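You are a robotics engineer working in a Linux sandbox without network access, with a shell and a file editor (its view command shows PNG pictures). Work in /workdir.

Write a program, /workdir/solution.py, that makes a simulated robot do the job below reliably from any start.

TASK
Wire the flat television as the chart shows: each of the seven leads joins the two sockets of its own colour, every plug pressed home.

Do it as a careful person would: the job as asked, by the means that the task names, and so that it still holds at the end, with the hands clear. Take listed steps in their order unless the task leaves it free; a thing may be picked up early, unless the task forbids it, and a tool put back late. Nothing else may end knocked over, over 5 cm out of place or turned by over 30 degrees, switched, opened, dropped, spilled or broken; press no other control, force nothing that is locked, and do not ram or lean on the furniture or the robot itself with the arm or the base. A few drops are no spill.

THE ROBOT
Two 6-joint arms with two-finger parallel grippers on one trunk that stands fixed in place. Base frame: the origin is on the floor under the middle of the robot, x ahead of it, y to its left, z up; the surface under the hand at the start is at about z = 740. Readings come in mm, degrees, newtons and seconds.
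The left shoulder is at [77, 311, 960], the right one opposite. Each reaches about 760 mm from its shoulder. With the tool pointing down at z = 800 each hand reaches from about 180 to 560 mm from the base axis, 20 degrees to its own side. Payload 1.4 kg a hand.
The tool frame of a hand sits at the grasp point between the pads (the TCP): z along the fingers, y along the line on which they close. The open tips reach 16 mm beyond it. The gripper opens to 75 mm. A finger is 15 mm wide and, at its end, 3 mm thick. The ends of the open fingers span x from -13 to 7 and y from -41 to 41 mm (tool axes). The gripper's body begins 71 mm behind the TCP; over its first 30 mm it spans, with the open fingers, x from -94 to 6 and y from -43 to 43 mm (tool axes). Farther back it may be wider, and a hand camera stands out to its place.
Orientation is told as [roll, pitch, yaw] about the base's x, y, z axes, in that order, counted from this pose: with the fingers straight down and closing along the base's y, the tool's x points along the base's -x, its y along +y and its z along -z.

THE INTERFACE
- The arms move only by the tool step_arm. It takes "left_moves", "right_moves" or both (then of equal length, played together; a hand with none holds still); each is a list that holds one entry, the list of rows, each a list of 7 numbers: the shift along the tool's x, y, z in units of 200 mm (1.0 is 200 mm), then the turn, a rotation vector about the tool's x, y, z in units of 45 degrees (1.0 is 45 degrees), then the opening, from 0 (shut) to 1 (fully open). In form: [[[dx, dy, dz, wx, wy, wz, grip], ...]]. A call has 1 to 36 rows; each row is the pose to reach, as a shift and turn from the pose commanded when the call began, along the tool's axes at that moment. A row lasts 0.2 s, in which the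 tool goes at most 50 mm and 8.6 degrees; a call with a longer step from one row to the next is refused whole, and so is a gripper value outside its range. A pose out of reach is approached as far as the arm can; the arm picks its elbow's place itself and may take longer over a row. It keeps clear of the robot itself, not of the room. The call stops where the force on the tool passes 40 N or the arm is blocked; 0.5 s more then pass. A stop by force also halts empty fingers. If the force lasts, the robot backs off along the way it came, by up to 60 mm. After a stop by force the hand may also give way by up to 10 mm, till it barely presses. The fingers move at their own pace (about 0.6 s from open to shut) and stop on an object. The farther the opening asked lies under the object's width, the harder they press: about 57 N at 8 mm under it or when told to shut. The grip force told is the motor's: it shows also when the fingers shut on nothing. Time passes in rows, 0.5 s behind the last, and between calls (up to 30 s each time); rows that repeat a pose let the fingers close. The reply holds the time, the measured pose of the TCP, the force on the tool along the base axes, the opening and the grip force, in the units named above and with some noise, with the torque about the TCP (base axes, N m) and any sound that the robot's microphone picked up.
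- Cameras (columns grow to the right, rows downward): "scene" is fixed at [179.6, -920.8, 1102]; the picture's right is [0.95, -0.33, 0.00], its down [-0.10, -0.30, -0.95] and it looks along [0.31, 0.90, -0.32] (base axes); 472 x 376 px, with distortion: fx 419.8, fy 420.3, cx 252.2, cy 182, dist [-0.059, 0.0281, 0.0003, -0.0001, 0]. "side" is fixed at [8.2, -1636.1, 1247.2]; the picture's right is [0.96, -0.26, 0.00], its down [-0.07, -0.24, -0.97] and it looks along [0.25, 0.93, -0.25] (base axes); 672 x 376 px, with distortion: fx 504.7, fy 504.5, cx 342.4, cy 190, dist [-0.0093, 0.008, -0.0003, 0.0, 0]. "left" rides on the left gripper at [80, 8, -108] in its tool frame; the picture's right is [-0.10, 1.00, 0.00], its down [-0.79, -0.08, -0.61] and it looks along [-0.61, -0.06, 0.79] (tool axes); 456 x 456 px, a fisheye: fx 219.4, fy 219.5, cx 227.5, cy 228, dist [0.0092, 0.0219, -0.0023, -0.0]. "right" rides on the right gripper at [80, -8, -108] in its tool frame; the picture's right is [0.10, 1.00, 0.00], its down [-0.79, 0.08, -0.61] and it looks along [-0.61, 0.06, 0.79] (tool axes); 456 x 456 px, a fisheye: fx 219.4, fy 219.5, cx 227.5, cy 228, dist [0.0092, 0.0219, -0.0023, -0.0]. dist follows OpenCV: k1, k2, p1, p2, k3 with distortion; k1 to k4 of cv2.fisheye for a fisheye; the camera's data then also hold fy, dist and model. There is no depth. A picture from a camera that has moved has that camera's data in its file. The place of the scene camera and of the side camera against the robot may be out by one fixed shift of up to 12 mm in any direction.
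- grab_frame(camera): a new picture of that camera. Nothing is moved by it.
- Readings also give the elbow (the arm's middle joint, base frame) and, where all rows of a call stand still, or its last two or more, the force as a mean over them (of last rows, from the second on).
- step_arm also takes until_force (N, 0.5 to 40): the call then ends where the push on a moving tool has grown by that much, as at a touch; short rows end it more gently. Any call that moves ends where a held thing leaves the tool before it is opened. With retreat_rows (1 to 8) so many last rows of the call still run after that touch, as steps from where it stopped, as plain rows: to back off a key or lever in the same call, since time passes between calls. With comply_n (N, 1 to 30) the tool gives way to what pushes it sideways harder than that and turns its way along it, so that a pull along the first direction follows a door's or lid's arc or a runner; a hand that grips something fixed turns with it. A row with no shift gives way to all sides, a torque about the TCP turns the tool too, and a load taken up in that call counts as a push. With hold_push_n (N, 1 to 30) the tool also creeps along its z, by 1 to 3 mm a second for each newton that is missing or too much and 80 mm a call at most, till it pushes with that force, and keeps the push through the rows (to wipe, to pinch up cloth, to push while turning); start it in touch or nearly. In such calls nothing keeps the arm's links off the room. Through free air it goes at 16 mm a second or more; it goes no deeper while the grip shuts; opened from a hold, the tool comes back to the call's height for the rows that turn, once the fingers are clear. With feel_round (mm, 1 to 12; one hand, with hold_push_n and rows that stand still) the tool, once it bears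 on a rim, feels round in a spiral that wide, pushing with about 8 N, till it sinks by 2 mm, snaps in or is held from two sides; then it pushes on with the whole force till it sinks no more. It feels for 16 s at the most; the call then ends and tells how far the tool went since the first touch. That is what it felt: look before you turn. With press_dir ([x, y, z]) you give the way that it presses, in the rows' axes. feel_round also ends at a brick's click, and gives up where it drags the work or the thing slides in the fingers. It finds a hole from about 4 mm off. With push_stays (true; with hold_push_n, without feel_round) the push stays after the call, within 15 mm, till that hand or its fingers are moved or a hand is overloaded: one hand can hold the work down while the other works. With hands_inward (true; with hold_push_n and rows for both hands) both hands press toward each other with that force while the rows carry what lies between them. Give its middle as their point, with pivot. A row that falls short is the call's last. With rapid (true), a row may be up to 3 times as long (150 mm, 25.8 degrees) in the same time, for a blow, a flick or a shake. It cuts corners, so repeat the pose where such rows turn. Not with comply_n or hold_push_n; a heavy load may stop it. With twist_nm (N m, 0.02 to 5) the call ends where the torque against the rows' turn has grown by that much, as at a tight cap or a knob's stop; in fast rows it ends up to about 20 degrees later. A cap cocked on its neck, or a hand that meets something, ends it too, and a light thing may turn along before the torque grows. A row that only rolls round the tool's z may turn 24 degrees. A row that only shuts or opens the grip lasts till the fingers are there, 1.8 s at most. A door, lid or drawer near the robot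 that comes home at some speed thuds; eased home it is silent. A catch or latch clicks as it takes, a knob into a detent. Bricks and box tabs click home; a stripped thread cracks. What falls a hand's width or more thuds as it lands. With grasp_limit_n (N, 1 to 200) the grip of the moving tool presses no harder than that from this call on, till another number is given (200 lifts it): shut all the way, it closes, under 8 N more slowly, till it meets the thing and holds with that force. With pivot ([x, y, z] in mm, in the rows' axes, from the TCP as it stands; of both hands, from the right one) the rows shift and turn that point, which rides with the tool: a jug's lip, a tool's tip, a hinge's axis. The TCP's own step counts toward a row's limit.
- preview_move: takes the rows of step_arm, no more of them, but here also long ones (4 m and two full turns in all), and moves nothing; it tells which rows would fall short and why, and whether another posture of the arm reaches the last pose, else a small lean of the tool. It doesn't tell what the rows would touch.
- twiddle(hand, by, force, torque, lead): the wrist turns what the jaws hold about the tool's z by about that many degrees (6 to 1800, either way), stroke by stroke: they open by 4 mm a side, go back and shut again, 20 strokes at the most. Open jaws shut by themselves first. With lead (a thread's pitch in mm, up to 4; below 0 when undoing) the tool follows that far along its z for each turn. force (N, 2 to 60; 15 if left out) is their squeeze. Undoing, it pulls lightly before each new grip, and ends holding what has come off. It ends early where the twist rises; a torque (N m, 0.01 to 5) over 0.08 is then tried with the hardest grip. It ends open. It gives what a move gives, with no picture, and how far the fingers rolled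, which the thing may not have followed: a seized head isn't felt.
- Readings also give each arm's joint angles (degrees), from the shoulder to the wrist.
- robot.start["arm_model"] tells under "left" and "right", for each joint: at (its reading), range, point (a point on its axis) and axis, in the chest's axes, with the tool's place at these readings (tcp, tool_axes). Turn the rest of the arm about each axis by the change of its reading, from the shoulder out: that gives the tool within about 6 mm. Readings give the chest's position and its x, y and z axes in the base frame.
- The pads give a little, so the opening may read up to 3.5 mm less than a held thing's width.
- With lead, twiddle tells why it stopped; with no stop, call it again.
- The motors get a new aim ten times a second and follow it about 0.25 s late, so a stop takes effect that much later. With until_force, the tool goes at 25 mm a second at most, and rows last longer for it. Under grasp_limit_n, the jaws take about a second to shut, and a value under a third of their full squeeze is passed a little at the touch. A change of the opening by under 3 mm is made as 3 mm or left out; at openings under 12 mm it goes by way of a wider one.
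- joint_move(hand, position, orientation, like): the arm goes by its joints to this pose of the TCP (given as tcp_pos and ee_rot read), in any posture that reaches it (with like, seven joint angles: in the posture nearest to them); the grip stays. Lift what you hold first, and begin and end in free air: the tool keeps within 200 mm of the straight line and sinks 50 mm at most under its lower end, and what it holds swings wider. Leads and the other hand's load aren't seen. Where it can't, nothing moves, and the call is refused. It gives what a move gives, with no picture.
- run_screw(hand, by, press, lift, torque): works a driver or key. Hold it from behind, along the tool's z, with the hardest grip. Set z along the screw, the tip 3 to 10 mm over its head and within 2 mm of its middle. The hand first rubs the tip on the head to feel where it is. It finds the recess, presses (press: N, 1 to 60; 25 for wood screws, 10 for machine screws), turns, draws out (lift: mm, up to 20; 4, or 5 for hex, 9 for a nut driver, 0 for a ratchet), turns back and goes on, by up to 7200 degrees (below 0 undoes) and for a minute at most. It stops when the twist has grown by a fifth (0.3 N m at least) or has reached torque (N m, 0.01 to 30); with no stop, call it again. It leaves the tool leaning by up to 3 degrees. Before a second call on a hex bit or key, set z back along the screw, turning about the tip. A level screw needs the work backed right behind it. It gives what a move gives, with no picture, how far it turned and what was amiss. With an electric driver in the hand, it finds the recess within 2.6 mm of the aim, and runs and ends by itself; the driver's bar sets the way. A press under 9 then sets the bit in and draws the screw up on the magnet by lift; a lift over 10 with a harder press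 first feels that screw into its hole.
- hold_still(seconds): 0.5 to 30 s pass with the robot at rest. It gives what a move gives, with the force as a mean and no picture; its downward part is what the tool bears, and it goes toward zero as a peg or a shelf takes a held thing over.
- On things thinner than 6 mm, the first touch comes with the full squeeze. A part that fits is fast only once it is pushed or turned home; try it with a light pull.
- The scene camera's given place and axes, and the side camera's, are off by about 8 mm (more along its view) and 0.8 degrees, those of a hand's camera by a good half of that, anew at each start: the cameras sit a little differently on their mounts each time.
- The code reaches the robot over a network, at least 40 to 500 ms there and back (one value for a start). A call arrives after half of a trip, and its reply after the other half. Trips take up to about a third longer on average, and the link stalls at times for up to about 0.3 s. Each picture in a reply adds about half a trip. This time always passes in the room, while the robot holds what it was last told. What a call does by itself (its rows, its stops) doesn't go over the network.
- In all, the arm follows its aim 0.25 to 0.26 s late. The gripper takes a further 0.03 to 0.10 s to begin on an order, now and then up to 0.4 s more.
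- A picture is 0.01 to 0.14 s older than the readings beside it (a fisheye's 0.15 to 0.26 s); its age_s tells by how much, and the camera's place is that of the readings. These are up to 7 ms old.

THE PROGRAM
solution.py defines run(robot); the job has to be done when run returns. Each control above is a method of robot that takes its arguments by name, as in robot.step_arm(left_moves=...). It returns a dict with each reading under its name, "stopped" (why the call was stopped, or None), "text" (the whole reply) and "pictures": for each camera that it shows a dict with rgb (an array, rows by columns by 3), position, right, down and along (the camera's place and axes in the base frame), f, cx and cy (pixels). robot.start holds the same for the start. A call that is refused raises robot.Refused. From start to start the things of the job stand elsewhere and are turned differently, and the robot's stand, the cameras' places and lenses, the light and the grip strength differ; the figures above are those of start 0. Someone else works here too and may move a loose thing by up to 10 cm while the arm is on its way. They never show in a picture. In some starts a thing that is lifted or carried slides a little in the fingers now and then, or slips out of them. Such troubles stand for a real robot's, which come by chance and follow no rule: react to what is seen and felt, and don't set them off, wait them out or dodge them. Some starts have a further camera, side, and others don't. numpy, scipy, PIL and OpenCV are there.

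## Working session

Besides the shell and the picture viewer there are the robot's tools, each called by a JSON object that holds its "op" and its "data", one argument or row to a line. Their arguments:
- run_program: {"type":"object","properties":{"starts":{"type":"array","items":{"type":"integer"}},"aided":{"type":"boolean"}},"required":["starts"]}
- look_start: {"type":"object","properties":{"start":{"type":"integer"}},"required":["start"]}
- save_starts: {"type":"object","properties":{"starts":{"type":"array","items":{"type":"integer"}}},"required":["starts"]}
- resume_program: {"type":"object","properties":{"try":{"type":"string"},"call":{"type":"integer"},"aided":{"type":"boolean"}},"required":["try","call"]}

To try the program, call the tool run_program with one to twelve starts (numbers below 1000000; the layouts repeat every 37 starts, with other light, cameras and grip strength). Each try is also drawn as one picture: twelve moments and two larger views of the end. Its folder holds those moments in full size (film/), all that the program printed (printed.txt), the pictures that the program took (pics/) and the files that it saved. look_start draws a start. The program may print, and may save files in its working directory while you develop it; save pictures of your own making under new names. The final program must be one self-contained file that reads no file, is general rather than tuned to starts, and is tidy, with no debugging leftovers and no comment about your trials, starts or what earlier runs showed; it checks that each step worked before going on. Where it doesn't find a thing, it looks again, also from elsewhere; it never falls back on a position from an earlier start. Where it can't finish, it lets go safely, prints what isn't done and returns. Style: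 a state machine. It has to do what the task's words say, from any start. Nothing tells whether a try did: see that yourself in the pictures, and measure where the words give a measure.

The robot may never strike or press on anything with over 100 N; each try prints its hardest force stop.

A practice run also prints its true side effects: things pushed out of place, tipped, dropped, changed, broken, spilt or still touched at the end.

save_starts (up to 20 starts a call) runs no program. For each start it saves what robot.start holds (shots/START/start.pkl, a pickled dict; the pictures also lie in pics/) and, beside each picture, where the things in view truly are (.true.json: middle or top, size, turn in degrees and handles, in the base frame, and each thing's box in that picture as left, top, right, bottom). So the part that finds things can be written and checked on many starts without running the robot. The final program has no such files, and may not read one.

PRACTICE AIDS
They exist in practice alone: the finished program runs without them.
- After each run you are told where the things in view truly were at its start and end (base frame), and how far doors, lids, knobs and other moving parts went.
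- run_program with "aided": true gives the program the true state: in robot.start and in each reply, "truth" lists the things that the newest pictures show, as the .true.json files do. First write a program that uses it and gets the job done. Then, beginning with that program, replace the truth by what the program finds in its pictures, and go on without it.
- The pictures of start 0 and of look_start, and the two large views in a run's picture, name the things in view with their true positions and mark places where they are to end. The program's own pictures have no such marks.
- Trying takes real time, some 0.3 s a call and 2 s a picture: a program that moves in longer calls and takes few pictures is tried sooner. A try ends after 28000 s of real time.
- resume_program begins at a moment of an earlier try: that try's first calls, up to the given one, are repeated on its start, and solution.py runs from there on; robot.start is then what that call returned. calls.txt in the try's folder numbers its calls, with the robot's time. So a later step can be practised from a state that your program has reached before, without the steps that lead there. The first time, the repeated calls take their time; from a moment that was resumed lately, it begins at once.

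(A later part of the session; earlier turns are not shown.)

```bash
cd /workdir && cat src/c_plan.py src/d_move.py
```

```text
# ---------------------------------------------------------------- planning

# Balls (x, y, z, radius) that stand for a hand; a finger's y counts from its pad.
FINGER_BALLS = np.array([(3, 2, 12, 4), (-4, 2, 11, 4), (2, 3, 0, 5), (-14, 3, -1, 5), (0, 6, -17, 7), (-28, 6, -18, 7),
                         (-4, 10, -38, 11), (-46, 9, -40, 10), (-7, 14, -60, 15), (-45, 14, -60, 15), (-78, 12, -62, 14)])
BODY_BALLS = np.array([*((x, y, -86, 19) for x in (-77, -44, -11) for y in (-26, 26)), (-44, 0, -122, 34),
                       (10, 0, -128, 9), (35, 0, -128, 9), (60, 0, -128, 9), (90, 0, -125, 21)])
RADII = np.r_[FINGER_BALLS[:, 3].repeat(2), BODY_BALLS[:, 3], 40, 38, 45, 42, 42, 45, 50, 45]
TIPS, FINGERS = 8, 2 * len(FINGER_BALLS)
CAMERA, GRIPPER_BODY = np.array([80.0, 0, -108]), ((-94, -43, -140), (6, 43, -71))
STAND = (-200, -435, 0), (168, 435, 846)
# The outer edges of fingers that pinch a cable.
PINCH_EDGES = np.array([(x, side * y, z) for side in (1, -1) for x, y, z in (
    (-21, 6.6, -2), (-14, 5, 6), (-6.6, 3.7, 14.3), (6, 3.7, 14.3), (6, 5, 8), (6, 6.2, 1), (6, 7.5, -8), (6, 10, -15),
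    (6, 12.3, -22), (6, 15.5, -29))])


def lack(value, wanted):
    """0 where a value is as large as wanted, 1 where it is zero, and more below that."""
    return np.square(np.maximum(wanted - value, 0) / wanted)


def optimise(cost, centre, spread, count=400):
    """The cheapest vector that random search finds round a centre, and its cost; cost takes a stack of them."""
    elite = np.array([centre])
    for width, size in ((1.2, 2 * count), *((width, count // 2) for width in (0.5, 0.3, 0.17, 0.09, 0.04))):
        noise = RANDOM.normal(size=(size, len(centre))) * RANDOM.uniform(0.2, 1.3, (size, 1))
        x = np.vstack([elite, elite[RANDOM.integers(len(elite), size=size)] + noise * width * spread])
        costs = cost(x)
        elite = x[np.argsort(costs)[:max(2, int(20 * width))]]
    return elite[0], float(costs.min())


class Posture:
    """An arm at a stack of joint angles, as balls."""

    def __init__(self, hand, q, gap, margin=None):
        joints, self.tool = joint_frames(hand, q)
        self.hand, self.q = hand, q
        self.margin = np.minimum(q - JOINT_LOW, JOINT_HIGH - q).min(-1) if margin is None else margin
        fingers = (FINGER_BALLS[:, None, :3] + [0, gap / 2, 0]) * [[1, 1, 1], [1, -1, 1]]
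        (shoulder, _), (elbow, _), (knuckle, _), (wrist, axis) = joints[1:5]
        links = [wrist, wrist + 74 * SIDE[hand] * axis, *(knuckle + t * (elbow - knuckle) for t in np.linspace(0, 1, 5)),
                 (shoulder + elbow) / 2]
        self.balls = np.concatenate([put(self.tool, np.vstack([*fingers, BODY_BALLS[:, :3]])), np.stack(links, -2)], -2)

    @classmethod
    def at(cls, hand, pose, gap):
        q, margin = inverse(hand, pose)
        return cls(hand, q, gap, margin)

    def distance(self, points, radii, skip=0):
        """The least distance to other balls, leaving out the first of its own."""
        own = self.balls[..., skip:, :]
        squares = (np.square(own).sum(-1)[..., None] + np.square(points).sum(-1)[..., None, :]
                   - 2 * own @ np.swapaxes(points, -1, -2))
        return (np.sqrt(np.maximum(squares, 0)) - RADII[skip:, None] - radii).min((-1, -2))

    def crowding(self, other, room=35):
        """The cost of being near the other arm."""
        return 3 * lack(self.distance(other.balls, RADII), room)

    def jostling(self, holder, gap):
        """The cost of meeting a hand that pinches a cable, whose fingers may come between these open ones."""
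        x, y, z = np.moveaxis(put(inv(self.tool) @ holder.tool, PINCH_EDGES), -1, 0)
        fingers = np.maximum.reduce([0.67 * z - 0.74 * x - 14.5, z - 14.3, x - 6, 7.5 - np.abs(y), np.abs(y) - gap / 2 - 25])
        arms = np.minimum(self.distance(holder.balls, RADII, FINGERS), holder.distance(self.balls, RADII, FINGERS))
        return 1.5 * lack(fingers.min(-1) + 1, 4.5) + 3 * lack(arms, 25)


def cable_curve(start, out, end, back, count=9):
    """Points on a slack cable that leaves its two ends in these directions; a shorter one bends it sooner."""
    start, out, end, back = np.broadcast_arrays(start, out, end, back)
    handle = 25 + 0.3 * norm(end - start)[..., None]
    t = np.linspace(0, 1, count)[:, None]
    weights = np.hstack([(1 - t) ** 3, 3 * t * (1 - t) ** 2, 3 * t ** 2 * (1 - t), t ** 3])
    return weights @ np.stack([start, start + handle * out, end + handle * back, end], -2)


def box_distance(points, low, high):
    outside = np.maximum(np.subtract(low, points), points - high)
    return norm(np.maximum(outside, 0)) + np.minimum(outside.max(-1), 0)


class Room:
    """What stands about: the table, the robot's stand, the television with its seated plugs, and the chart."""

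    def __init__(self):
        self.tv, self.seated = tv_guess(420, 50, 0), set()

    def socket(self, colour, index):
        return self.tv @ shift(*SOCKETS[colour][index], 0)

    def local(self, points):
        return (points - place(self.tv)) @ self.tv[:3, :3]

    def off_tv(self, points):
        """How far points lie beside the television, seen from above."""
        return box_distance(self.local(points)[..., :2], (-118, -206), (138, 206))

    def on_table(self, points):
        """Whether points lie beside the television and the chart."""
        x, y, _ = np.moveaxis(self.local(points), -1, 0)
        return (self.off_tv(points) > 4) & ((x < 165) | (np.abs(y) > 300)) & (points[..., 0] < 800)

    def ground(self, points):
        """Points set down on the table or the television, as a cable drapes over the two."""
        return flat_ground(points) + (SOCKET_TOP - 13 - TABLE_Z) * ramp(self.off_tv(points), 45, 5)[..., None] * Z

    def clearance(self, points, table=True):
        local = self.local(points)
        chart = np.maximum(0.94 * (185 + 0.35 * local[..., 2] - local[..., 0]), np.abs(local[..., 1]) - 290)
        return np.minimum.reduce([points[..., 2] - TABLE_Z * table, box_distance(local, (-118, -206, -99), (138, 206, -3)), chart,
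                                  box_distance(points, *STAND), norm(points[..., :2] - [-20, 0]) - 60])

    def plugs(self, sockets):
        return put(self.tv, [(*SOCKETS[colour][index], z) for colour, index in sockets for z in (10, 24)])

    def arches(self, sockets):
        """Points on the cables that run between these sockets."""
        ends = [put(self.tv, [(*xy, 20) for xy in SOCKETS[colour]]) for colour, index in sockets if index and (colour, 0) in sockets]
        return np.vstack([0 * Z, *(cable_curve(a, 1.4 * Z, b, 1.4 * Z)[1:-1] for a, b in ends)])

    def headroom(self, points):
        """The clearance from the wired cables as well."""
        return np.minimum(self.clearance(points), norm(points[..., None, :] - self.arches(self.seated)).min(-1))

    def tangle(self, posture, sockets, skip=0, care=0.15):
        """The cost of being near the plugs in these sockets and near the cables between them."""
        if not sockets:
            return 0
        return (3 * lack(posture.distance(self.plugs(sockets), 10, skip), 12)
                + care * np.minimum(lack(posture.distance(self.arches(sockets), 3), 22 + 20 * care), 3))

    def strain(self, posture, room=30, skip=0):
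        """The cost of a posture: near a joint's limit, near straight, or nearer than room to anything.

        Fingers that are at work on something are skipped, and their hand may brush a cable.
        """
        clearance = (self.clearance(posture.balls) - RADII)[..., skip:].min(-1)
        base = posture.distance(np.array([[60, -300 * SIDE[posture.hand], z] for z in (890, 960)]), 60)
        return (3 * lack(posture.margin, 9) + 0.5 * lack(posture.q[..., 2] - JOINT_LOW[2], 35) + 3 * lack(clearance, room)
                + 3 * lack(base, 30) + self.tangle(posture, self.seated, skip, 0.15 if skip else 1.3))


# ---------------------------------------------------------------- how plugs are held and seated

GRASP_POINT, CABLE_POINT, STUB = np.array([2.0, 0, 14.5]), np.array([0.0, 0, 11.0]), 56.0
FLAT_TILT, STEEP_TILT = 52.0, 40.0
LEAN, SIDE_LEAN, HOVER = 14.0, 12.0, 100.0
BEND, TAKE_GAP = 25.0, 44.0
JOINT_STIFFNESS = np.array([80.0, 80, 80, 10, 10, 10])


class Hold:
    """How a hand holds a lead: the near plug's pose in the tool's frame, and how far behind it the grip is."""

    def __init__(self, plug, stub=0.0):
        self.plug, self.stub = plug, stub
        self.point = CABLE_POINT if stub else place(plug)
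        self.tilt = np.degrees(np.arctan2(plug[0, 2], plug[2, 2]))
        self.wide = abs(roll_between(turn(Y, self.tilt), plug)) < 45
        self.droop = min(16 * (stub / 45) ** 2.2, 60)
        self.hidden, self.spoilt = self.tilt < 0 or stub > 90, False

    @classmethod
    def on_plug(cls, wide, tilt):
        return cls(shift(GRASP_POINT) @ turn(Y, tilt) @ turn(Z, 0 if wide else 90))

    @classmethod
    def on_cable(cls, tilt=90.0, stub=STUB):
        return cls(shift(CABLE_POINT) @ turn(Y, tilt) @ turn(Z, 90) @ shift(0, 0, stub), stub)

    def suits(self, wanted):
        """Whether this hold does for the one that is wanted."""
        if wanted.stub:
            return self.stub and not self.hidden
        return not (self.stub or self.spoilt) and self.wide == wanted.wide and self.tilt < wanted.tilt + 11

    def target(self, plug):
        """Where this grip is on a plug at this pose: at its middle, or on its cable, which runs under its axis."""
        axis = plug[..., :3, 2]
        return place(plug) - self.stub * (axis + np.radians(self.droop) / 3 * (Z - axis[..., 2:] * axis))

    def centred(self, tool, target):
        """The tool's pose, shifted to bring this grip to the target."""
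        return shift(target - put(tool, [self.point])[..., 0, :]) @ tool

    def outlet(self, tool):
        """Where the free cable leaves the hand, and in which direction."""
        plug = tool @ self.plug
        return place(plug) - max(self.stub, PLUG_BACK) * plug[..., :3, 2], -plug[..., :3, 2]

    def draping(self, tool):
        """The cost of an attitude in which the free cable would come to rest on the hand."""
        if self.stub:
            return 0.25 * lack(1 - self.outlet(tool)[1][..., 2], 1)
        return lack(tool[..., 2, :3] @ [0.74, 0, -0.67], 0.8)

    def free_length(self, colour):
        return LEAD_LENGTH[colour] - 7 - PLUG_BACK - max(self.stub, PLUG_BACK)

    def near(self, tool):
        """The near plug's pose as it droops on its stub of cable."""
        plug = tool @ self.plug
        axis = middle = plug[..., :3, 2]
        for _ in range(2):
            sink = self.droop * np.cross(middle, -Z)
            middle = (turn(sink, 0.64)[..., :3, :3] @ axis[..., None])[..., 0]
        return frame((turn(sink) @ plug)[..., :3, :3], place(plug) + self.stub * (middle - axis))

    def far(self, tool, colour):
        """The far plug's pose when it hangs free."""
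        start, way = self.outlet(tool)
        angle = np.arccos(np.clip(-way[..., 2:], -1, 1))
        drop = self.free_length(colour) + PLUG_BACK - 2 * BEND * (1 - np.cos(angle / 2))
        at = start + unit(way * [1, 1, 0]) * 2 * BEND * np.sin(angle / 2) - drop * Z
        rot = turn(unit(np.cross(way, -Z)), np.degrees(angle[..., 0])) @ tool @ self.plug @ turn(X, 180)
        return frame(rot[..., :3, :3], at)


def pressing(hand, q, point, force):
    """How far the joints' aims have to lead for a force at a point."""
    return np.degrees(force @ jacobian(hand, q, point)[:3] / JOINT_STIFFNESS)


class Berth:
    """One way for a hand to seat a plug: the socket, the hand's heading on the television, and its tilt."""

    def __init__(self, hand, colour, index, yaw, tilt):
        self.hand, self.colour, self.index, self.yaw = hand, colour, index, yaw
        self.key, self.hold = (colour, index), Hold.on_plug(yaw == 0, tilt)
        self.steep = tilt < FLAT_TILT
        self.name = hand, self.key, yaw, self.steep

    def mouth(self, tv):
        """The middle of the socket's mouth, with x along the hand's heading."""
        return tv @ shift(*SOCKETS[self.colour][self.index], 0) @ turn(Z, self.yaw)

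    def plug(self, tv, tip, lean=0.0, side=0.0, spin=0.0):
        """The plug's pose with its tip here, leaning away from the hand and to the left, and spun about its axis."""
        return (self.mouth(tv) @ shift(tip) @ turn(Y, lean) @ turn(X, -side) @ DOWN
                @ turn(Z, spin + (0 if self.hold.wide else 90)) @ shift(0, 0, -PLUG_TIP))

    def seated(self, tv):
        return self.plug(tv, (SEAT_HEIGHT - PLUG_TIP) * Z)

    def postures(self, tv, side=0.0):
        """The arm with the plug home, at the socket's mouth, and above it."""
        plugs = [self.seated(tv), self.plug(tv, 3 * Z, LEAN, side), self.plug(tv, HOVER * Z, LEAN, side)]
        return Posture.at(self.hand, np.array(plugs) @ inv(self.hold.plug), 22)

    def aims(self, tv, forces, *leans):
        """The postures to which the arm is told to go for these forces, given along the mouth's axes."""
        q, mouth = inverse(self.hand, self.plug(tv, -3 * Z, *leans) @ inv(self.hold.plug))[0], self.mouth(tv)
        return Posture(self.hand, q + pressing(self.hand, q, place(mouth), np.array(forces) @ mouth[:3, :3].T), 22)

    def refusal(self, tv, forces, *leans):
        """The cost of aims for these forces that lie beyond a joint's limit or in the robot's stand."""
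        aims = self.aims(tv, forces, *leans)
        return lack(aims.margin, 4) + 2 * lack((box_distance(aims.balls, *STAND) - RADII).min(-1), 26)

    def thrust(self, tv):
        """The cost, and the force for each newton of pressing down; near the stand it has to slant away from that."""
        slants = np.linspace(0, 0.5, 11)
        forces = (slants[:, None] * X - Z) @ self.mouth(tv)[:3, :3]
        costs = self.refusal(tv, np.array([18, 28])[:, None, None] * forces).max(0) + np.square(slants)
        return costs.min(), forces[costs.argmin()]

    def cornering(self, side):
        """The forces that slide the tongue's low corner across the slot, and then along it into its corner."""
        return ((8, 3 * side, -8), (3, 8 * side, -10)) if self.hold.wide else ((3, 7 * side, -8), (9, 2 * side, -10))

    def sides(self, room):
        """The ways in which the plug can lean aside as it enters, from the best on."""
        costs = {side: room.strain(self.postures(room.tv, side), 10, FINGERS)[1] - 1e-4 * side * self.yaw
                 + self.refusal(room.tv, self.cornering(np.sign(side)), LEAN, side).max() for side in (SIDE_LEAN, -SIDE_LEAN)}
        return [side for side in sorted(costs, key=costs.get) if costs[side] < min(costs.values()) + 0.6]

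    def cost(self, room):
        return (room.strain(self.postures(room.tv), 3, FINGERS).max() + self.thrust(room.tv)[0]
                + 0.25 * self.hold.wide + 0.5 * self.steep)


def wirings(room, colour):
    """The ways to wire a lead from the cheapest on, each (cost, first berth, second berth).

    It is easier with a plug in each hand; where only one hand reaches the sockets, the other feeds it the lead.
    """
    berths = [Berth(hand, colour, index, yaw, tilt)
              for hand, index, yaw, tilt in product(HANDS, (0, 1), (-90, 0, 90), (FLAT_TILT, STEEP_TILT))]
    costs, ways = {berth: berth.cost(room) for berth in berths}, []
    for second in (berth for berth in berths if berth.key not in room.seated):
        other = colour, 1 - second.index
        ahead = unit(place(inv(second.mouth(room.tv)) @ room.socket(*other)))[0]
        cost = costs[second] + room.tangle(second.postures(room.tv), {other}).max() + 0.4 * max(0.2 - ahead, 0)
        for first in (berth for berth in berths if berth.key == other):
            if first.hand == second.hand or not (first.steep or second.steep):
                feeding = (0.7 + 0.3 * first.steep) * (first.hand == second.hand)
                ways.append((cost + (other not in room.seated) * feeding + costs[first], first, second))
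    return sorted(ways, key=lambda way: way[0])


def plan_order(room):
    """The leads' order, so that the hands stay clear of what is wired."""
    options = {}
    for colour in SOCKETS:
        options[colour] = []
        for cost, first, second in wirings(room, colour)[:20]:
            postures = [berth.postures(room.tv) for berth in (first, second)]
            clash = {other: sum(room.tangle(posture, {(other, 0), (other, 1)}).max() for posture in postures)
                     for other in SOCKETS if other != colour}
            options[colour].append((cost, clash))
    plans = {frozenset(): (0.0, [])}
    for _ in SOCKETS:
        longer = {}
        for done, (total, steps) in plans.items():
            for colour in (colour for colour in SOCKETS if colour not in done):
                for cost, clash in options[colour]:
                    cost += total + sum(clash[other] for other in done)
                    if cost < longer.get(done | {colour}, (np.inf,))[0]:
                        longer[done | {colour}] = cost, steps + [colour]
        plans = longer
    return plans[frozenset(SOCKETS)][1]


# ---------------------------------------------------------------- moving

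FRICTION = np.array([0.4, 1.1, 0.8, 0.8, 0.8, 0.6])
PLAY = np.array([0.6, 0.8, 0.8, 1.5, 1.3, 2.0])
SAG = np.array([0, -0.5, -0.3, 0.2, 0, 0])
FULL_OPEN = 75.0
PARK = {hand: shift(300, 430 * SIDE[hand], 1020) @ DOWN for hand in HANDS}


class Setback(Exception):
    """A step did not work out; the state machine looks again and decides anew."""


def read_pose(reading, hand):
    rot = Rotation.from_euler("xyz", reading[hand + "_ee_rot"], degrees=True).as_matrix()
    return frame(rot, reading[hand + "_tcp_pos"]) @ DOWN


def picture_pose(picture):
    u, _, v = np.linalg.svd(np.array([picture["right"], picture["down"], picture["along"]], float).T)
    return frame(u @ v, picture["position"])


def table_colour(view):
    """The colour that a neutral grey as bright as the table has in this picture."""
    pixels = view.rgb[view.free[..., 0] > 0]
    red, blue = (pixels[:, i] / (pixels[:, 1] + 1) for i in (0, 2))
    pixels = pixels[(red > 0.8) & (red < 1.15) & (blue > 0.78) & (blue < 1.12)]
    return np.median(pixels[pixels[:, 1] >= np.percentile(pixels[:, 1], 60)], 0) / TABLE_TINT


class Arms:
    """Both arms, commanded in joint angles, and their cameras."""

    def __init__(self, robot):
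        self.robot, self.reading, self.heard = robot, robot.start, Counter()
        self.offset = {hand: np.zeros(6) for hand in HANDS}
        self.aim = {hand: self.joints(hand) for hand in HANDS}
        self.opening = {hand: FULL_OPEN for hand in HANDS}
        self.sag = {hand: SAG.copy() for hand in HANDS}
        self.mount = {hand: inv(read_pose(robot.start, hand)) @ picture_pose(robot.start["pictures"][hand])
                      for hand in HANDS}
        self.balance = {hand: np.ones(3) for hand in HANDS}

    def joints(self, hand):
        return inverse(hand, read_pose(self.reading, hand))[0] + self.offset[hand]

    def tool(self, hand):
        return forward(hand, self.joints(hand))

    def gap(self, hand):
        return self.reading[hand + "_finger_gap"]

    def correct(self, offsets):
        """From now on, count each arm's joint angles with these offsets to its readings."""
        for hand in HANDS:
            self.aim[hand] = self.aim[hand] + offsets[hand] - self.offset[hand]
        self.offset = offsets

    def look(self, hand):
        self.picture = self.robot.grab_frame(camera=hand)["pictures"][hand]
        return View(self.picture, self.tool(hand), self.mount[hand], self.gap(hand), self.balance[hand])

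    def calibrate(self, hand):
        """Find a camera's colour cast and its place on the hand; it has to look at the table."""
        self.balance[hand] = np.ones(3)
        self.balance[hand] = table_colour(self.look(hand))
        view = View(self.picture, self.tool(hand), self.mount[hand], self.gap(hand), self.balance[hand])
        mount, found = calibrate_mount(view, self.mount[hand])
        if found > 0.6:
            self.mount[hand] = mount
        return found > 0.6

    def home(self, hand):
        """Go to the parking pose by an absolute command, which later steps count from."""
        self.reading = self.robot.joint_move(hand=hand, position=place(PARK[hand]).tolist(), orientation=[0, 0, 0])
        self.aim[hand] = inverse(hand, PARK[hand])[0] + self.offset[hand]

    def play(self, rows, firm=False):
        """Send rows of joint aims, equally many for each hand named; a firm move may end in a stop by force."""
        for first in range(0, len(next(iter(rows.values()))), 36):
            moves, last = {}, {}
            for hand, aims in rows.items():
                aims = np.clip(aims[first:first + 36] - self.offset[hand], JOINT_LOW + 0.5, JOINT_HIGH - 0.5)
                steps = inv(forward(hand, self.aim[hand] - self.offset[hand])) @ forward(hand, aims)
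                moves[hand + "_moves"] = [[[*map(float, untwist(step) / ([200] * 3 + [45] * 3)),
                                            self.opening[hand] / FULL_OPEN] for step in steps]]
                last[hand] = aims[-1] + self.offset[hand]
            self.reading = self.robot.step_arm(**moves)
            text, stopped = self.reading["text"], self.reading["stopped"]
            self.heard.update(sound for line in text.split("\n") if "heard" in line for sound in ("snap", "pop") if sound in line)
            for hand in rows:
                self.aim[hand] = self.joints(hand) if stopped or f"{hand} hand out of reach" in text else last[hand]
            if stopped and firm and "left the tool" not in stopped and "other arm" not in stopped:
                return
            if stopped:
                raise Setback(f"a move was stopped ({stopped})")

    def sweep(self, stations, step=36.0, hold=1, firm=False):
        """Pass through joint angles, in step for the hands named, in rows that the robot accepts."""
        rows = {hand: [self.aim[hand]] for hand in stations}
        for goals in zip(*stations.values()):
            goals, count = {hand: goal + self.sag[hand] for hand, goal in zip(stations, goals)}, 1
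            for hand, goal in goals.items():
                poses = forward(hand, np.linspace(rows[hand][-1], goal, 5))
                hops = np.array([untwist(hop) for hop in inv(poses[:-1]) @ poses[1:]])
                count = max(count, np.ceil(4 * max(norm(hops[:, :3]).max() / step, norm(hops[:, 3:]).max() / 7.6)))
            for hand, goal in goals.items():
                rows[hand] += list(np.linspace(rows[hand][-1], goal, int(count) + 1)[1:])
        self.play({hand: aims[1:] + aims[-1:] * hold for hand, aims in rows.items()}, firm)

    def glide(self, hand, *poses, step=25.0):
        self.sweep({hand: list(inverse(hand, np.array(poses))[0])}, step)

    def run_up(self, hand, pose, start):
        """The joint steps from a pose back to a start, each long enough to take up the joint's play."""
        away = inverse(hand, start)[0] - inverse(hand, pose)[0]
        return np.where(away < 0, -1, 1) * np.maximum(np.abs(away), PLAY)

    def close_in(self, hand, pose, away):
        """Reach a pose closely: back off, then creep up, so that friction acts the same way each time."""
        goal, drag = inverse(hand, pose)[0], -np.sign(away) * FRICTION
        creep = [goal + drag + away * share for share in (0.85, 0.6, 0.38, 0.2, 0.08, 0)]
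        self.sweep({hand: [goal + away - drag] * 2 + creep}, 20, hold=2)
        self.sag[hand] = np.clip(self.sag[hand] + 0.6 * (goal - self.joints(hand)), SAG - 2.5 * PLAY, SAG + 2.5 * PLAY)

    def push(self, hand, *stages):
        """Lead the soft joints beyond poses, so that the hand presses; a stage is (pose, point, force, rows)."""
        aims = [self.aim[hand] - self.sag[hand]]
        for pose, point, force, rows in stages:
            q = inverse(hand, pose)[0]
            aims += list(np.linspace(aims[-1], q + pressing(hand, q, point, force), rows + 1)[1:])
        self.sweep({hand: aims[1:]}, hold=2, firm=True)

    def grip(self, hand, opening):
        self.opening[hand] = opening
        self.play({hand: [self.aim[hand]] * 6})
```

```bash
cd /workdir && cat src/e_cell.py
```

```text
# ---------------------------------------------------------------- both arms and the lead between them

class Cell:
    """The arms in the room, what they hold of the lead at hand, and the moves that have to respect both."""

    def __init__(self, robot):
        self.arms, self.room = Arms(robot), Room()
        self.colour, self.holds = None, {}

    def posture(self, hand):
        return Posture(hand, self.arms.joints(hand), self.arms.opening[hand])

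    def anchors(self):
        """The backs of this lead's seated plugs."""
        return [place(self.room.socket(*key)) + (SEAT_HEIGHT + PLUG_BACK) * Z
                for key in self.room.seated if key[0] == self.colour]

    def load_cost(self, postures):
        """The cost of pulling the held lead taut, or of dragging its plugs over things."""
        ends, length, cost = self.anchors(), LEAD_LENGTH.get(self.colour, 0) - 7 - 2 * PLUG_BACK, 0
        for hand, hold in self.holds.items():
            ends.append(hold.outlet(postures[hand].tool)[0])
            length -= max(hold.stub - PLUG_BACK, 0)
            near = place(hold.near(postures[hand].tool))
            cost = cost + 2 * lack(self.room.clearance(near) - PLUG_TIP, 25)
            cost = cost + lack(postures[OTHER[hand]].distance(near[..., None, :], 12), 15)
        if self.holds and len(ends) > 1:
            return cost + 3 * lack(length - norm(ends[0] - ends[1]), 25)
        for hand, hold in self.holds.items():
            far = place(hold.far(postures[hand].tool, self.colour))
            cost = cost + lack(self.room.headroom(far) - PLUG_TIP, 70)
            cost = cost + 0.5 * lack(postures[OTHER[hand]].distance(far[..., None, :] + np.outer((0, 35, 70), Z), 12), 15)
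        return cost

    def travel(self, goals, load=True):
        """Bring the hands to their goals by a way that keeps clear of everything; an arm without a goal stays."""
        start = np.concatenate([self.arms.joints(hand) for hand in HANDS])
        end = np.concatenate([inverse(hand, goals[hand])[0] if hand in goals else self.arms.joints(hand) for hand in HANDS])
        free = np.repeat([hand in goals for hand in HANDS], 6)

        def course(x, count):
            t = np.linspace(0, 1, count + 2)[1:-1, None]
            paced = t + np.tanh(x[:, None, 12:]).repeat(6, -1) * np.sin(np.pi * t) / np.pi
            return start + (end - start) * paced + free * x[:, None, :12] * np.sqrt(np.sin(np.pi * t))

        def cost(x):
            q = course(x, 11)
            postures = {hand: Posture(hand, q[..., 6 * i:6 * i + 6], self.arms.opening[hand]) for i, hand in enumerate(HANDS)}
            total = sum(self.room.strain(postures[hand]) for hand in goals) + postures["left"].crowding(postures["right"])
            return (total + load * self.load_cost(postures)).mean(-1) + np.square(x[:, :12] / 100).sum(-1)

        x = np.zeros(14)
        if cost(x[None])[0] > 0.03:
            x, _ = optimise(cost, x, np.array([8, 8, 10, 12, 10, 12] * 2 + [0.7, 0.7]), 160)
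        count = int(np.clip(np.abs(end - start).max() / 8 + np.abs(x[:12]).max() / 3, 1, 9))
        q = np.vstack([course(x[None], count)[0], end])
        self.arms.sweep({hand: list(q[:, 6 * i:6 * i + 6]) for i, hand in enumerate(HANDS) if hand in goals})

    def viewpoint(self, hand, target, distance, yaw=0.0, pitch=0.0):
        """A pose, near the one asked for, from which the hand's camera has a free view of the target."""
        def poses(x):
            return shift(target) @ attitude(x[:, 0], x[:, 1]) @ shift(-CAMERA - x[:, 2:] * unit(Z - 0.12 * X))

        def cost(x):
            posture = Posture.at(hand, poses(x), self.arms.opening[hand])
            return (self.room.strain(posture, 45) + (OTHER[hand] in self.holds) * posture.crowding(self.posture(OTHER[hand]), 60)
                    + 0.05 * np.square((x - wanted) / spread).sum(-1))

        wanted, spread = np.array([yaw, pitch, distance]), np.array([30, 15, 40.0])
        return poses(optimise(cost, wanted, spread, 100)[0][None])[0]

    def look_at(self, hand, target, distance, yaw=0.0, pitch=0.0):
        """Take a picture of the target; the other hand makes way unless it holds the lead."""
        idle = {other: PARK[other] for other in HANDS if other not in self.holds}
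        self.travel({**idle, hand: self.viewpoint(hand, target, distance, yaw, pitch)})
        return self.arms.look(hand)

    def free_cable(self, hand, tool):
        """Points on the cable from a hand to the lead's other plug, which is seated or hangs."""
        hold, anchors = self.holds[hand], self.anchors()
        start, way = hold.outlet(tool)
        if anchors:
            return cable_curve(start, way, anchors[0], Z, 13)
        return cable_curve(start, 0.45 * way, place(hold.far(tool, self.colour)) + PLUG_BACK * Z, Z, 13)

    def meeting(self, holder, tool, plug, wanted, rolls, near):
        """For each roll about its axis, and a stack of offers of a plug: the other hand's cost and pose for the grip.

        That hand has to keep off the holder, and off the cable, which must not hide a plug that is near the holder.
        """
        taker, offer = OTHER[holder], Posture.at(holder, tool, 2)
        pose = wanted.centred(plug @ turn(Z, np.array(rolls, float)[:, None]) @ inv(wanted.plug), wanted.target(plug))
        close, apart = (Posture.at(taker, pose @ shift(0, 0, -back), TAKE_GAP) for back in (0, 55))
        cost = sum(self.room.strain(posture) + posture.jostling(offer, TAKE_GAP) for posture in (close, apart))
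        if near:
            cable, eye = self.free_cable(holder, tool)[:, 2:], put(pose, [CAMERA - 20 * Z])
            sight = eye + np.linspace(0, 0.8, 5)[:, None] * (place(plug)[:, None] - eye)
            cost += 0.5 * lack(norm(cable[:, :, None] - sight[:, :, None]).min((2, 3)), 30)
            return cost + 0.3 * np.tanh(lack(close.distance(cable[:, 1:], 2), 15)), pose
        start, way = self.holds[holder].outlet(tool)
        cable = cable_curve(start, 0.45 * way, place(plug) - PLUG_BACK * plug[..., :3, 2], -plug[..., :3, 2], 17)
        return cost + 1.5 * lack(box_distance(put(inv(pose), cable), *GRIPPER_BODY).min(-1), 22), pose

    def plan_offer(self, holder, wanted, near, seen):
        """The cost, and poses of the holder, of the plug that it offers, and of the other hand as it grips.

        The cable rolls between the holder's fingers as they turn, which makes the plug's roll a matter of chance.
        """
        hold, side, now, anchors = self.holds[holder], SIDE[holder], self.arms.tool(holder), self.anchors()
        loose = hold.near if near else lambda tool: hold.far(tool, self.colour)
        drift = np.eye(4) if seen is None else inv(loose(now)) @ seen
        usual = np.r_[anchors[0] + 120 * Z if anchors else (350, 40 * side, 1040), -75 * side, 75 if near else 45, 0]
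        spread = np.array([60, 70, 25, 35, 20, 55.0])

        def rate(x):
            tool = shift(x[:, :3]) @ attitude(*x[:, 3:].T)
            plug, offer, cable = loose(tool) @ drift, Posture.at(holder, tool, 2), self.free_cable(holder, tool)
            cost = self.room.strain(offer) + self.room.strain(Posture.at(holder, tool @ shift(0, 0, -45), 20))
            cost += 0.3 * lack(offer.distance(cable[:, 4:], 2), 15) + 0.004 * np.square((x - usual) / spread).sum(-1)
            if anchors:
                cost += 2 * lack(hold.free_length(self.colour) - norm(np.diff(cable, axis=-2)).sum(-1) + 10, 22)
            else:
                cost += lack(self.room.clearance(cable[:, -1]), 125) + lack(self.room.headroom(cable[:, -1]), 85) + hold.draping(tool)
            grips, poses = self.meeting(holder, tool, plug, wanted, range(0, 360, 30), near)
            turned = np.sqrt(np.square(tool - now)[:, 0 if near else 2:3, :3].sum((1, 2)))
            doubt = 1000 if seen is None else 10 + 35 * turned + (0.4 if anchors else 0.1) * norm(place(tool - now))
            chances = np.exp(-np.square(np.array([[0], [30], [60], [90], [60], [30]]) / doubt) / 2)
            risks = grips.min(0, keepdims=True) if wanted.stub else np.minimum(grips[:6], grips[6:])
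            cost += (chances * 1.2 * np.tanh(risks / 1.2)).sum(0) / chances.sum(0) + 0.05 * grips.min(0)
            return cost, tool, plug, poses[grips.argmin(0), np.arange(len(x))]

        starts = [usual] if hold.stub else [usual + [0, 0, 40, 0, 5, roll] for roll in (-110, 110)]
        starts += [] if seen is None else [np.r_[place(now), attitude_angles(now)]]
        x, _ = min((optimise(lambda x: rate(x)[0], start, spread, 200 // len(starts)) for start in starts), key=lambda found: found[1])
        return [part[0] for part in rate(x[None])]

    def plan_grip(self, hand, wanted, plug, near):
        """The cost and pose of the best grip on a plug that is offered; the pads square one that is a little askew."""
        askew = np.arange(0, 180, 10) if wanted.stub else np.linspace(-1, 1, 9) * (10 if wanted.wide else 16)
        costs, poses = self.meeting(OTHER[hand], self.arms.tool(OTHER[hand])[None], plug[None], wanted, np.r_[askew, askew + 180], near)
        costs = costs[:, 0] + (not wanted.stub) * 0.2 * np.square(np.tile(askew, 2) / askew[-1])
        best = np.argmin(costs + 0.05 * np.square(poses[:, 0] - self.arms.tool(hand))[:, :3, :3].sum((1, 2)))
        return costs[best], poses[best, 0]

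    def plan_glance(self, hand, plug, grip):
        """A pose near a grip from which the hand's camera sees the plug from aside, and so its tilt in that grip."""
        roll, aside = (a.ravel() for a in np.meshgrid(np.arange(-70, 71, 10.0), np.arange(-70, 71, 35.0)))
        poses = plug @ turn(Z, roll) @ inv(plug) @ grip @ shift(0, aside, -60)
        posture, holder, eye = Posture.at(hand, poses, TAKE_GAP), self.posture(OTHER[hand]), put(poses, [CAMERA])
        sight = eye + np.linspace(0, 0.8, 7)[:, None] * (place(plug) - eye)
        cost = (self.room.strain(posture) + posture.crowding(holder, 25) + lack(holder.distance(sight, 0), 20)
                + 4 * lack(np.abs(unit(place(plug) - eye[:, 0]) @ grip[:3, 1]), 0.85) + np.square(roll / 200) + np.square(aside / 400))
        return poses[np.argmin(cost)]

    def plan_slack(self, hand, busy, end, length, spot):
        """A pose near a spot that keeps a hand off the other arm's postures, and its cable slack up to the other end."""
        hold, centre, spread = self.holds[hand], np.r_[spot, -75 * SIDE[hand], 60, 0], np.array([55, 55, 30, 35, 22, 45.0])

        def cost(x):
            tool = shift(x[:, :3]) @ attitude(*x[:, 3:].T)
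            posture, cable = Posture.at(hand, tool, self.arms.opening[hand]), cable_curve(*hold.outlet(tool), *end)
            spare = length - norm(np.diff(cable, axis=-2)).sum(-1)
            return (self.room.strain(posture) + posture.crowding(busy, 50).max(0) + 2 * lack(spare + 5, 20)
                    + lack(self.room.headroom(place(hold.near(tool))), 60) + 0.02 * np.square((x - centre) / spread).sum(-1))

        x, _ = optimise(cost, centre, spread)
        return shift(x[:3]) @ attitude(*x[3:])

    def plan_lowering(self, hand, tool):
        """The pose in which a hand brings its end of the lead to where that will hang from the other hand at this pose."""
        hold, busy = self.holds[OTHER[hand]], Posture.at(OTHER[hand], tool[None, None], 12)
        start, way = hold.outlet(tool)
        length = self.holds[hand].free_length(self.colour) - max(hold.stub - PLUG_BACK, 0)
        return self.plan_slack(hand, busy, (start, 0.45 * way), length, place(hold.far(tool, self.colour)) + 70 * Z)

    def plan_escort(self, berth, sides):
        """The pose in which the helper holds its end of the lead while the other hand seats its plug."""
        helper, tv = OTHER[berth.hand], self.room.tv
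        busy = [berth.postures(tv, lean).q for lean in sides] + [berth.aims(tv, np.outer((12, 30), berth.thrust(tv)[1])).q]
        busy += [berth.aims(tv, berth.cornering(np.sign(lean)), LEAN, lean).q for lean in sides]
        back = place(berth.seated(tv)) + PLUG_BACK * Z
        return self.plan_slack(helper, Posture(berth.hand, np.vstack(busy)[:, None], 22), (back, Z),
                               self.holds[helper].free_length(self.colour), back + [0, 80 * SIDE[helper], 110])
```

```bash
cd /workdir && sed -n 1,290p src/f_job.py
```

```text
# ---------------------------------------------------------------- the job

CABLE_GAP, NARROW_GAP, WIDE_GAP = (0.25, 4.5), (10.5, 13.6), (13.6, 16.8)
TIP_PINCH_GAP = 2.15
BLUR_DEPTH = 4.0
MOST_SETBACKS, SETBACKS_PER_TURN = 24, 8

# Each go at a socket: how far behind and beside the slot's middle the tip lands, and how far the plug leans.
NARROW_LANDINGS = ((5, 2.6, LEAN), (7, 2.2, LEAN + 3), (3, 2.6, LEAN + 3), (9, 2.6, LEAN + 5), (5, 3.5, LEAN + 5), (1, 2.6, LEAN))
WIDE_LANDINGS = ((5.5, 4, LEAN + 2), (8.5, 4, LEAN + 2), (2.5, 4, LEAN + 5), (6, 4, LEAN - 4), (6, 4, LEAN + 9), (11, 4, LEAN))
# Each push on a plug that has entered: the force, and the leans and spins through which the plug is rocked.
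PUSHES = ((22, [(0, 0, 0)]), (24, [(0, 0, 5), (0, 0, -5), (0, 0, 0)]), (28, [(-4, 0, 0), (4, 3, 0), (0, -3, 0)]),
          (32, [(0, 0, 8), (0, 0, -8), (0, 0, 0)]), (37, [(0, 0, 0)]))


class Job(Cell):
    """The state machine: each state is a method that does one step, checks it, and returns the next state."""

    def __init__(self, robot):
        super().__init__(robot)
        self.order, self.lies, self.hand, self.berth, self.seen_tv = [], {}, None, None, None
        self.setbacks, self.grudges = Counter(), Counter()
        self.failed, self.in_a_row, self.fallen = None, 0, set()

    def run(self):
        state = self.survey
        while state:
            try:
                state, done = state(), state
                if done not in (self.decide, self.recover):
                    self.in_a_row = 0
            except (Setback, self.arms.robot.Refused) as setback:
                print(f"{self.colour or 'start'}, {state.__name__}: {setback}")
                self.setbacks[self.colour] += 1
                self.failed, self.in_a_row = state, self.in_a_row + 1
                state = self.recover if self.setbacks[self.colour] < MOST_SETBACKS + 6 else None
        missing = [colour for colour in SOCKETS if not self.wired(colour)]
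        print(f"Not wired: {', '.join(missing)}." if missing else "All seven leads are wired.")

    def wired(self, colour):
        return {(colour, 0), (colour, 1)} <= self.room.seated

    # ---- looking round and deciding

    def survey(self):
        """Calibrate cameras and arms on the television, find the leads, and settle their order."""
        arms, room = self.arms, self.room
        for hand in HANDS:
            arms.home(hand)
        for hand in HANDS:
            arms.grip(hand, FULL_OPEN)
            for x in (330, 420, 500):
                if arms.calibrate(hand):
                    break
                self.look_at(hand, (x, 480 * SIDE[hand], TABLE_Z), 330)
        sightings = []
        for hand in HANDS:
            side = SIDE[hand]
            for yaw, pitch, distance, aside in ((0, 5, 360, 0), (-45, 20, 270, 0), (15, 0, 250, 70), (-90, 25, 230, -50),
                                                (-85, 45, 190, 0)):
                known = any(seen[0] == hand for seen in sightings)
                view = self.look_at(hand, put(room.tv, [(0, aside * side, 0)])[0], distance, yaw * side, pitch)
                tv, found = find_tv(view, room.tv, 15 if known else 80)
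                if found > 0.6:
                    sightings.append((hand, arms.joints(hand) - arms.offset[hand], inv(view.tool) @ tv))
                    offsets, room.tv = fit_offsets(sightings, tv)
                    arms.correct(offsets)
        if min(sum(seen[0] == hand for seen in sightings) for hand in HANDS) < 3:
            raise Setback("the television was not seen well enough")
        scores = dict.fromkeys(SOCKETS, 0.45)
        for x in (290, 500):
            middle = place(room.tv)[1]
            self.travel({hand: self.viewpoint(hand, (x, middle + 340 * SIDE[hand], TABLE_Z), 360) for hand in HANDS})
            for view in [arms.look(hand) for hand in HANDS]:
                for colour in (colour for colour in SOCKETS if scores[colour] < 0.9):
                    path, score = find_lead(view, colour, room.on_table)
                    if score > scores[colour]:
                        scores[colour], self.lies[colour] = score, path.mean(0)
        self.order = plan_order(room)
        return self.decide

    def nearer(self, point):
        return "left" if point[1] > place(self.room.tv)[1] else "right"

    def decide(self):
        """Choose the lead, the way to wire it and the next step, from what is seated and what is held."""
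        if not self.holds:
            waiting = self.waiting()
            if self.arms.heard["pop"] or not waiting:
                self.colour = None
                return self.inspect
            colour = min(waiting, key=lambda colour: self.setbacks[colour] // SETBACKS_PER_TURN)
            self.colour, self.in_a_row = colour, self.in_a_row * (colour == self.colour)
        choices = [(cost + effort + self.grudges[first.name] + self.grudges[second.name], *step)
                   for cost, first, second in wirings(self.room, self.colour) for effort, *step in self.steps(first, second)]
        cost, step, self.hand, self.berth = min(choices, key=lambda choice: choice[0], default=(np.inf, None, None, None))
        return self.lay_down if cost > 8 and self.holds else step

    def waiting(self):
        return [colour for colour in self.order if not self.wired(colour) and self.setbacks[colour] < MOST_SETBACKS]

    def steps(self, first, second):
        """The step, if any, that leads on to this wiring: the effort still to come, the step, its hand and its berth."""
        holds, helper = self.holds, OTHER[first.hand]
        if first.key in self.room.seated:
            if second.hand in holds:
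                return [(0, self.seat, second.hand, second)] if holds[second.hand].suits(second.hold) else []
            if holds:
                return [(0, self.take_stub, second.hand, second)] if holds[OTHER[second.hand]].stub else []
            return [(0, self.unplug, first.hand, first)]
        berths = {second.hand: second, first.hand: first}
        if not holds:
            feeder = None if helper in berths else helper
            return [(-0.3 * (feeder == self.nearer(self.lies.get(self.colour, X))), self.fetch, feeder, first)]
        takers = [hand for hand in HANDS if hand not in holds]
        takers += [hand for hand in holds if not holds[hand].suits(berths[hand].hold if hand in berths else Hold.on_cable())]
        if not takers:
            return [(0, self.seat, first.hand, first)]
        hand, effort = takers[0], 0.3 * len(takers)
        if hand not in berths or first.steep and helper in takers:
            return [(effort + 0.3 * (hand in berths), self.hand_over, hand, first)]
        return [(effort, self.take_stub if first.steep else self.take_hanging, hand, berths[hand])]

    # ---- fetching a lead

    def locate(self):
        """Find the lead at hand; returns the hand on that side, its view, the lead's course, and the ground under it."""
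        room, colour, best = self.room, self.colour, (0.0,)
        beside = [flat_ground(np.array([x, place(room.tv)[1] + side * y, 0]))
                  for y in (300, 480) for x in (290, 500) for side in (1, -1)]
        spots = [*beside, *put(room.tv, [(0, 90, 0), (0, -90, 0)])]
        if colour in self.lies:
            spots = sorted([self.lies[colour] - 30 * X, *spots], key=lambda spot: norm(spot - self.lies[colour]))
        if colour not in self.fallen:
            spots.sort(key=lambda spot: room.off_tv(spot) < -20)
        alike = put(room.tv, [(*xy, 0) for name, pair in SOCKETS.items() if HUES.get(name) == HUES.get(colour) for xy in pair])

        def anywhere(points):
            free = norm(points[..., None, :] - alike).min(-1) > 17
            return free & (room.on_table(points) | (room.off_tv(points) < 40))

        for count, spot in enumerate(spots):
            hand = self.nearer(spot)
            self.arms.opening[hand] = FULL_OPEN
            view = self.look_at(hand, room.ground(spot), 320)
            searches = [(room.on_table, flat_ground)] + [(anywhere, room.ground)] * bool(room.off_tv(spot) < (60 if colour in self.fallen else -20))
            for allowed, ground in searches:
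                path, score = find_lead(view, colour, allowed, ground)
                best = max(best, (score, hand, view, path, ground), key=lambda found: found[0])
            if best[0] > max(0.74 - 0.04 * count, 0.5):
                break
        if best[0] < 0.35:
            raise Setback("the lead was not found")
        self.lies[colour] = best[3].mean(0)
        return best[1:]

    def plan_pick(self, hand, view, path):
        """The best grip on a lying cable near the plug at the start of its course: cost, tool pose and hold."""
        room = self.room
        step, flip, pitch = (a.ravel() for a in np.meshgrid(np.arange(6, 11), (0, 180), np.arange(-24, 37, 6.0)))
        yaw = heading(path[step + 1] - path[step - 1]) + flip
        corner = np.clip(pitch / 2, -5, 5)[:, None] * X + 15.5 * Z
        tool = shift(path[step] - 4 * Z) @ attitude(yaw, pitch) @ shift(-corner)
        holds = [Hold.on_cable(90 + p - f, s * TRACE_STEP) for s, f, p in zip(step, flip, pitch)]
        swaps = np.array([1 if self.hand == OTHER[hand] else hold.hidden * (2 if self.hand else 0.5) for hold in holds])
        posture = Posture.at(hand, tool, 20)
        footprint = put(shift(path[step]) @ turn(Z, yaw), [(x, y, 0) for x in (-9, -3, 3, 9) for y in range(-15, 16, 3)])
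        beside_tv = (room.clearance(posture.balls, False) - RADII).min(-1)
        beside_sockets = posture.distance(put(room.tv, [(*xy, -5) for pair in SOCKETS.values() for xy in pair]), 11)
        cost = (room.strain(posture, 12, FINGERS) + room.strain(Posture.at(hand, shift(0, 0, 60) @ tool, 20))
                + 3 * lack(np.where(room.off_tv(path[step]) < 0, beside_sockets, beside_tv), 6)
                + 1.5 * np.tanh(clutter(view, self.colour, footprint).sum(-1) / 2) + 0.3 * swaps
                + np.square(pitch / 40) + np.square((step * TRACE_STEP - STUB) / 35)
                + 0.1 * self.in_a_row * RANDOM.normal(size=len(step)))
        best = np.argmin(cost)
        return cost[best], tool[best], holds[best], path

    def fetch(self):
        """Pinch the lead's cable just behind a plug and lift it."""
        arms = self.arms
        hand, view, whole, ground = self.locate()
        picks = [(*self.plan_pick(hand, view, path), hand) for path in (whole, whole[::-1]) for hand in HANDS]
        cost, tool, hold, whole, hand = min(picks, key=lambda pick: pick[0])
        if cost > 6:
            raise Setback("the lead lies out of reach")
        arms.opening[hand] = 20
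        self.travel({hand: shift(0, 0, 70) @ tool, OTHER[hand]: PARK[OTHER[hand]]})
        away = arms.run_up(hand, tool, shift(0, 0, 20) @ tool)
        arms.close_in(hand, shift(0, 0, 35) @ tool, away)
        view = arms.look(hand)
        path, score = find_lead(view, self.colour, lambda points: norm(points - whole[0]) < 28, ground, False)
        if score < 0.4:
            raise Setback("the lead is no longer there")
        _, tool, hold, _ = self.plan_pick(hand, view, path)
        arms.close_in(hand, shift(0, 0, 3) @ tool, away)
        arms.push(hand, (shift(0, 0, -1) @ tool, place(tool), -7 * Z, 3))
        arms.grip(hand, 0)
        arms.glide(hand, shift(0, 0, 5) @ tool, shift(0, 0, 25) @ tool, step=12)
        if not CABLE_GAP[0] < arms.gap(hand) < (TIP_PINCH_GAP if self.in_a_row < 2 else CABLE_GAP[1]):
            arms.glide(hand, shift(0, 0, 6) @ tool)
            arms.grip(hand, 20)
            raise Setback("the cable is not well between the fingers")
        self.holds[hand] = hold
        over = (whole[-1] - whole[0]) * [0.55, 0.55, 0] + 230 * Z

        def lifted(x):
            return shift(x[:, :3] + over + place(tool)) @ attitude(heading(-tool[:3, 0]), x[:, 3])

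        def cost(x):
            return self.room.strain(Posture.at(hand, lifted(x), 2)) + np.square(x / [200, 200, 60, 150]).sum(-1)

        x, _ = optimise(cost, np.zeros(4), np.array([50, 50, 15, 20.0]), 100)
        self.travel({hand: lifted(x[None])[0]}, load=False)
        self.measure_stub(hand)
        return self.decide

    def seek(self, view, plug, *spreads):
        """The plug's pose in a picture, or None; it is sought more widely till it fits well."""
        best = 0.4, None
        for spread in spreads:
            if best[0] < 0.62:
                best = max(best, find_plug(view, self.colour, plug, spread)[::-1], key=lambda fit: fit[0])
        return best[1]

    def measure_stub(self, hand):
        """Look at the plug next to the fingers that hold the cable; returns its pose."""
        hold, tool = self.holds[hand], self.arms.tool(hand)
        if not hold.hidden:
            plug = self.seek(self.arms.look(hand), hold.near(tool), (9, 9, 6, 14, 14, 60), (18, 18, 12, 28, 28, 60))
            if plug is not None:
                self.holds[hand] = Hold.on_cable(hold.tilt, 1.01 * norm(place(inv(tool) @ plug) - CABLE_POINT))
                return plug
        return hold.near(tool)

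    # ---- from hand to hand

    def spot(self, hand, plug, plane, *spreads):
        """The plug's pose in a new picture, and the normal of the plane in which the picture shows its axis to lie.

        One picture hardly shows how the axis tilts within that plane; the plane from another side settles it.
        """
        view = self.arms.look(hand)
        plug = self.seek(view, plug, *spreads)
        if plug is None:
            raise Setback("the plug is not where it should be")
        axis = plug[:3, 2]
        normal = unit(np.cross(place(plug) - view.eye, axis))
        if plane is not None and norm(np.cross(normal, plane)) > 0.4:
            line = unit(np.cross(normal, plane))
            tilt = turn(np.cross(axis, line * np.sign(line @ axis)), np.degrees(1))
            plug = frame((tilt @ plug)[:3, :3], place(plug))
        return plug, normal

    def meet(self, hand, wanted, near):
        """Bring the hands together till the free one is just short of its grip; returns the plug's pose and plane."""
        arms, holder, seen = self.arms, OTHER[hand], None
        wide, close = [(18, 18, 18, 14, 14, 60), (30, 30, 30, 25, 25, 60)], [(8, 8, 6, 8, 8, 25), (16, 16, 14, 18, 18, 60)]
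        for limit in np.arange(0.8, 1.7, 0.1):
            cost, tool, plug, grip = self.plan_offer(holder, wanted, near, seen)
            if cost > 5:
                break
            if hand in self.holds:
                self.lower(hand, tool)
            arms.opening[hand] = TAKE_GAP
            self.travel({holder: tool, hand: grip @ shift(0, 0, -70)})
            arms.robot.hold_still(seconds=1.5)
            seen, plane = (self.measure_stub(holder), None) if near else self.spot(hand, plug, None, *wide)
            cost, grip = self.plan_grip(hand, wanted, seen, near)
            if cost > limit + 0.2:
                continue
            if plane is None or abs(plane @ grip[:3, 1]) > 0.75:
                self.travel({hand: self.plan_glance(hand, seen, grip)})
                seen, plane = self.spot(hand, seen, plane, *close)
            self.travel({hand: grip @ shift(0, 0, -45)})
            seen, _ = self.spot(hand, seen, plane, *close)
            cost, grip = self.plan_grip(hand, wanted, seen, near)
            if cost < limit and norm(untwist(inv(arms.tool(hand)) @ grip)[3:]) < 35:
                return seen, plane
        raise Setback("the hands cannot meet at the plug")

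    def take(self, hand, wanted, near):
        """Steer the open fingers to a grip on, or behind, a plug that the other hand offers, and shut them."""
        arms = self.arms
        plug, plane = self.meet(hand, wanted, near)
        goal, target = self.plan_grip(hand, wanted, plug, near)[1], wanted.target(plug)
        tolerance, deeper = np.array([5, 6, 2.5] if wanted.stub else [2, 3, 2]), 2 * Z * bool(wanted.stub)
        for back in (26, 12, 0, 0, 0, 0):
            better = self.plan_grip(hand, wanted, plug, near)[1]
            if back and norm(untwist(inv(goal) @ better)[3:]) < 30:
                goal = better
```

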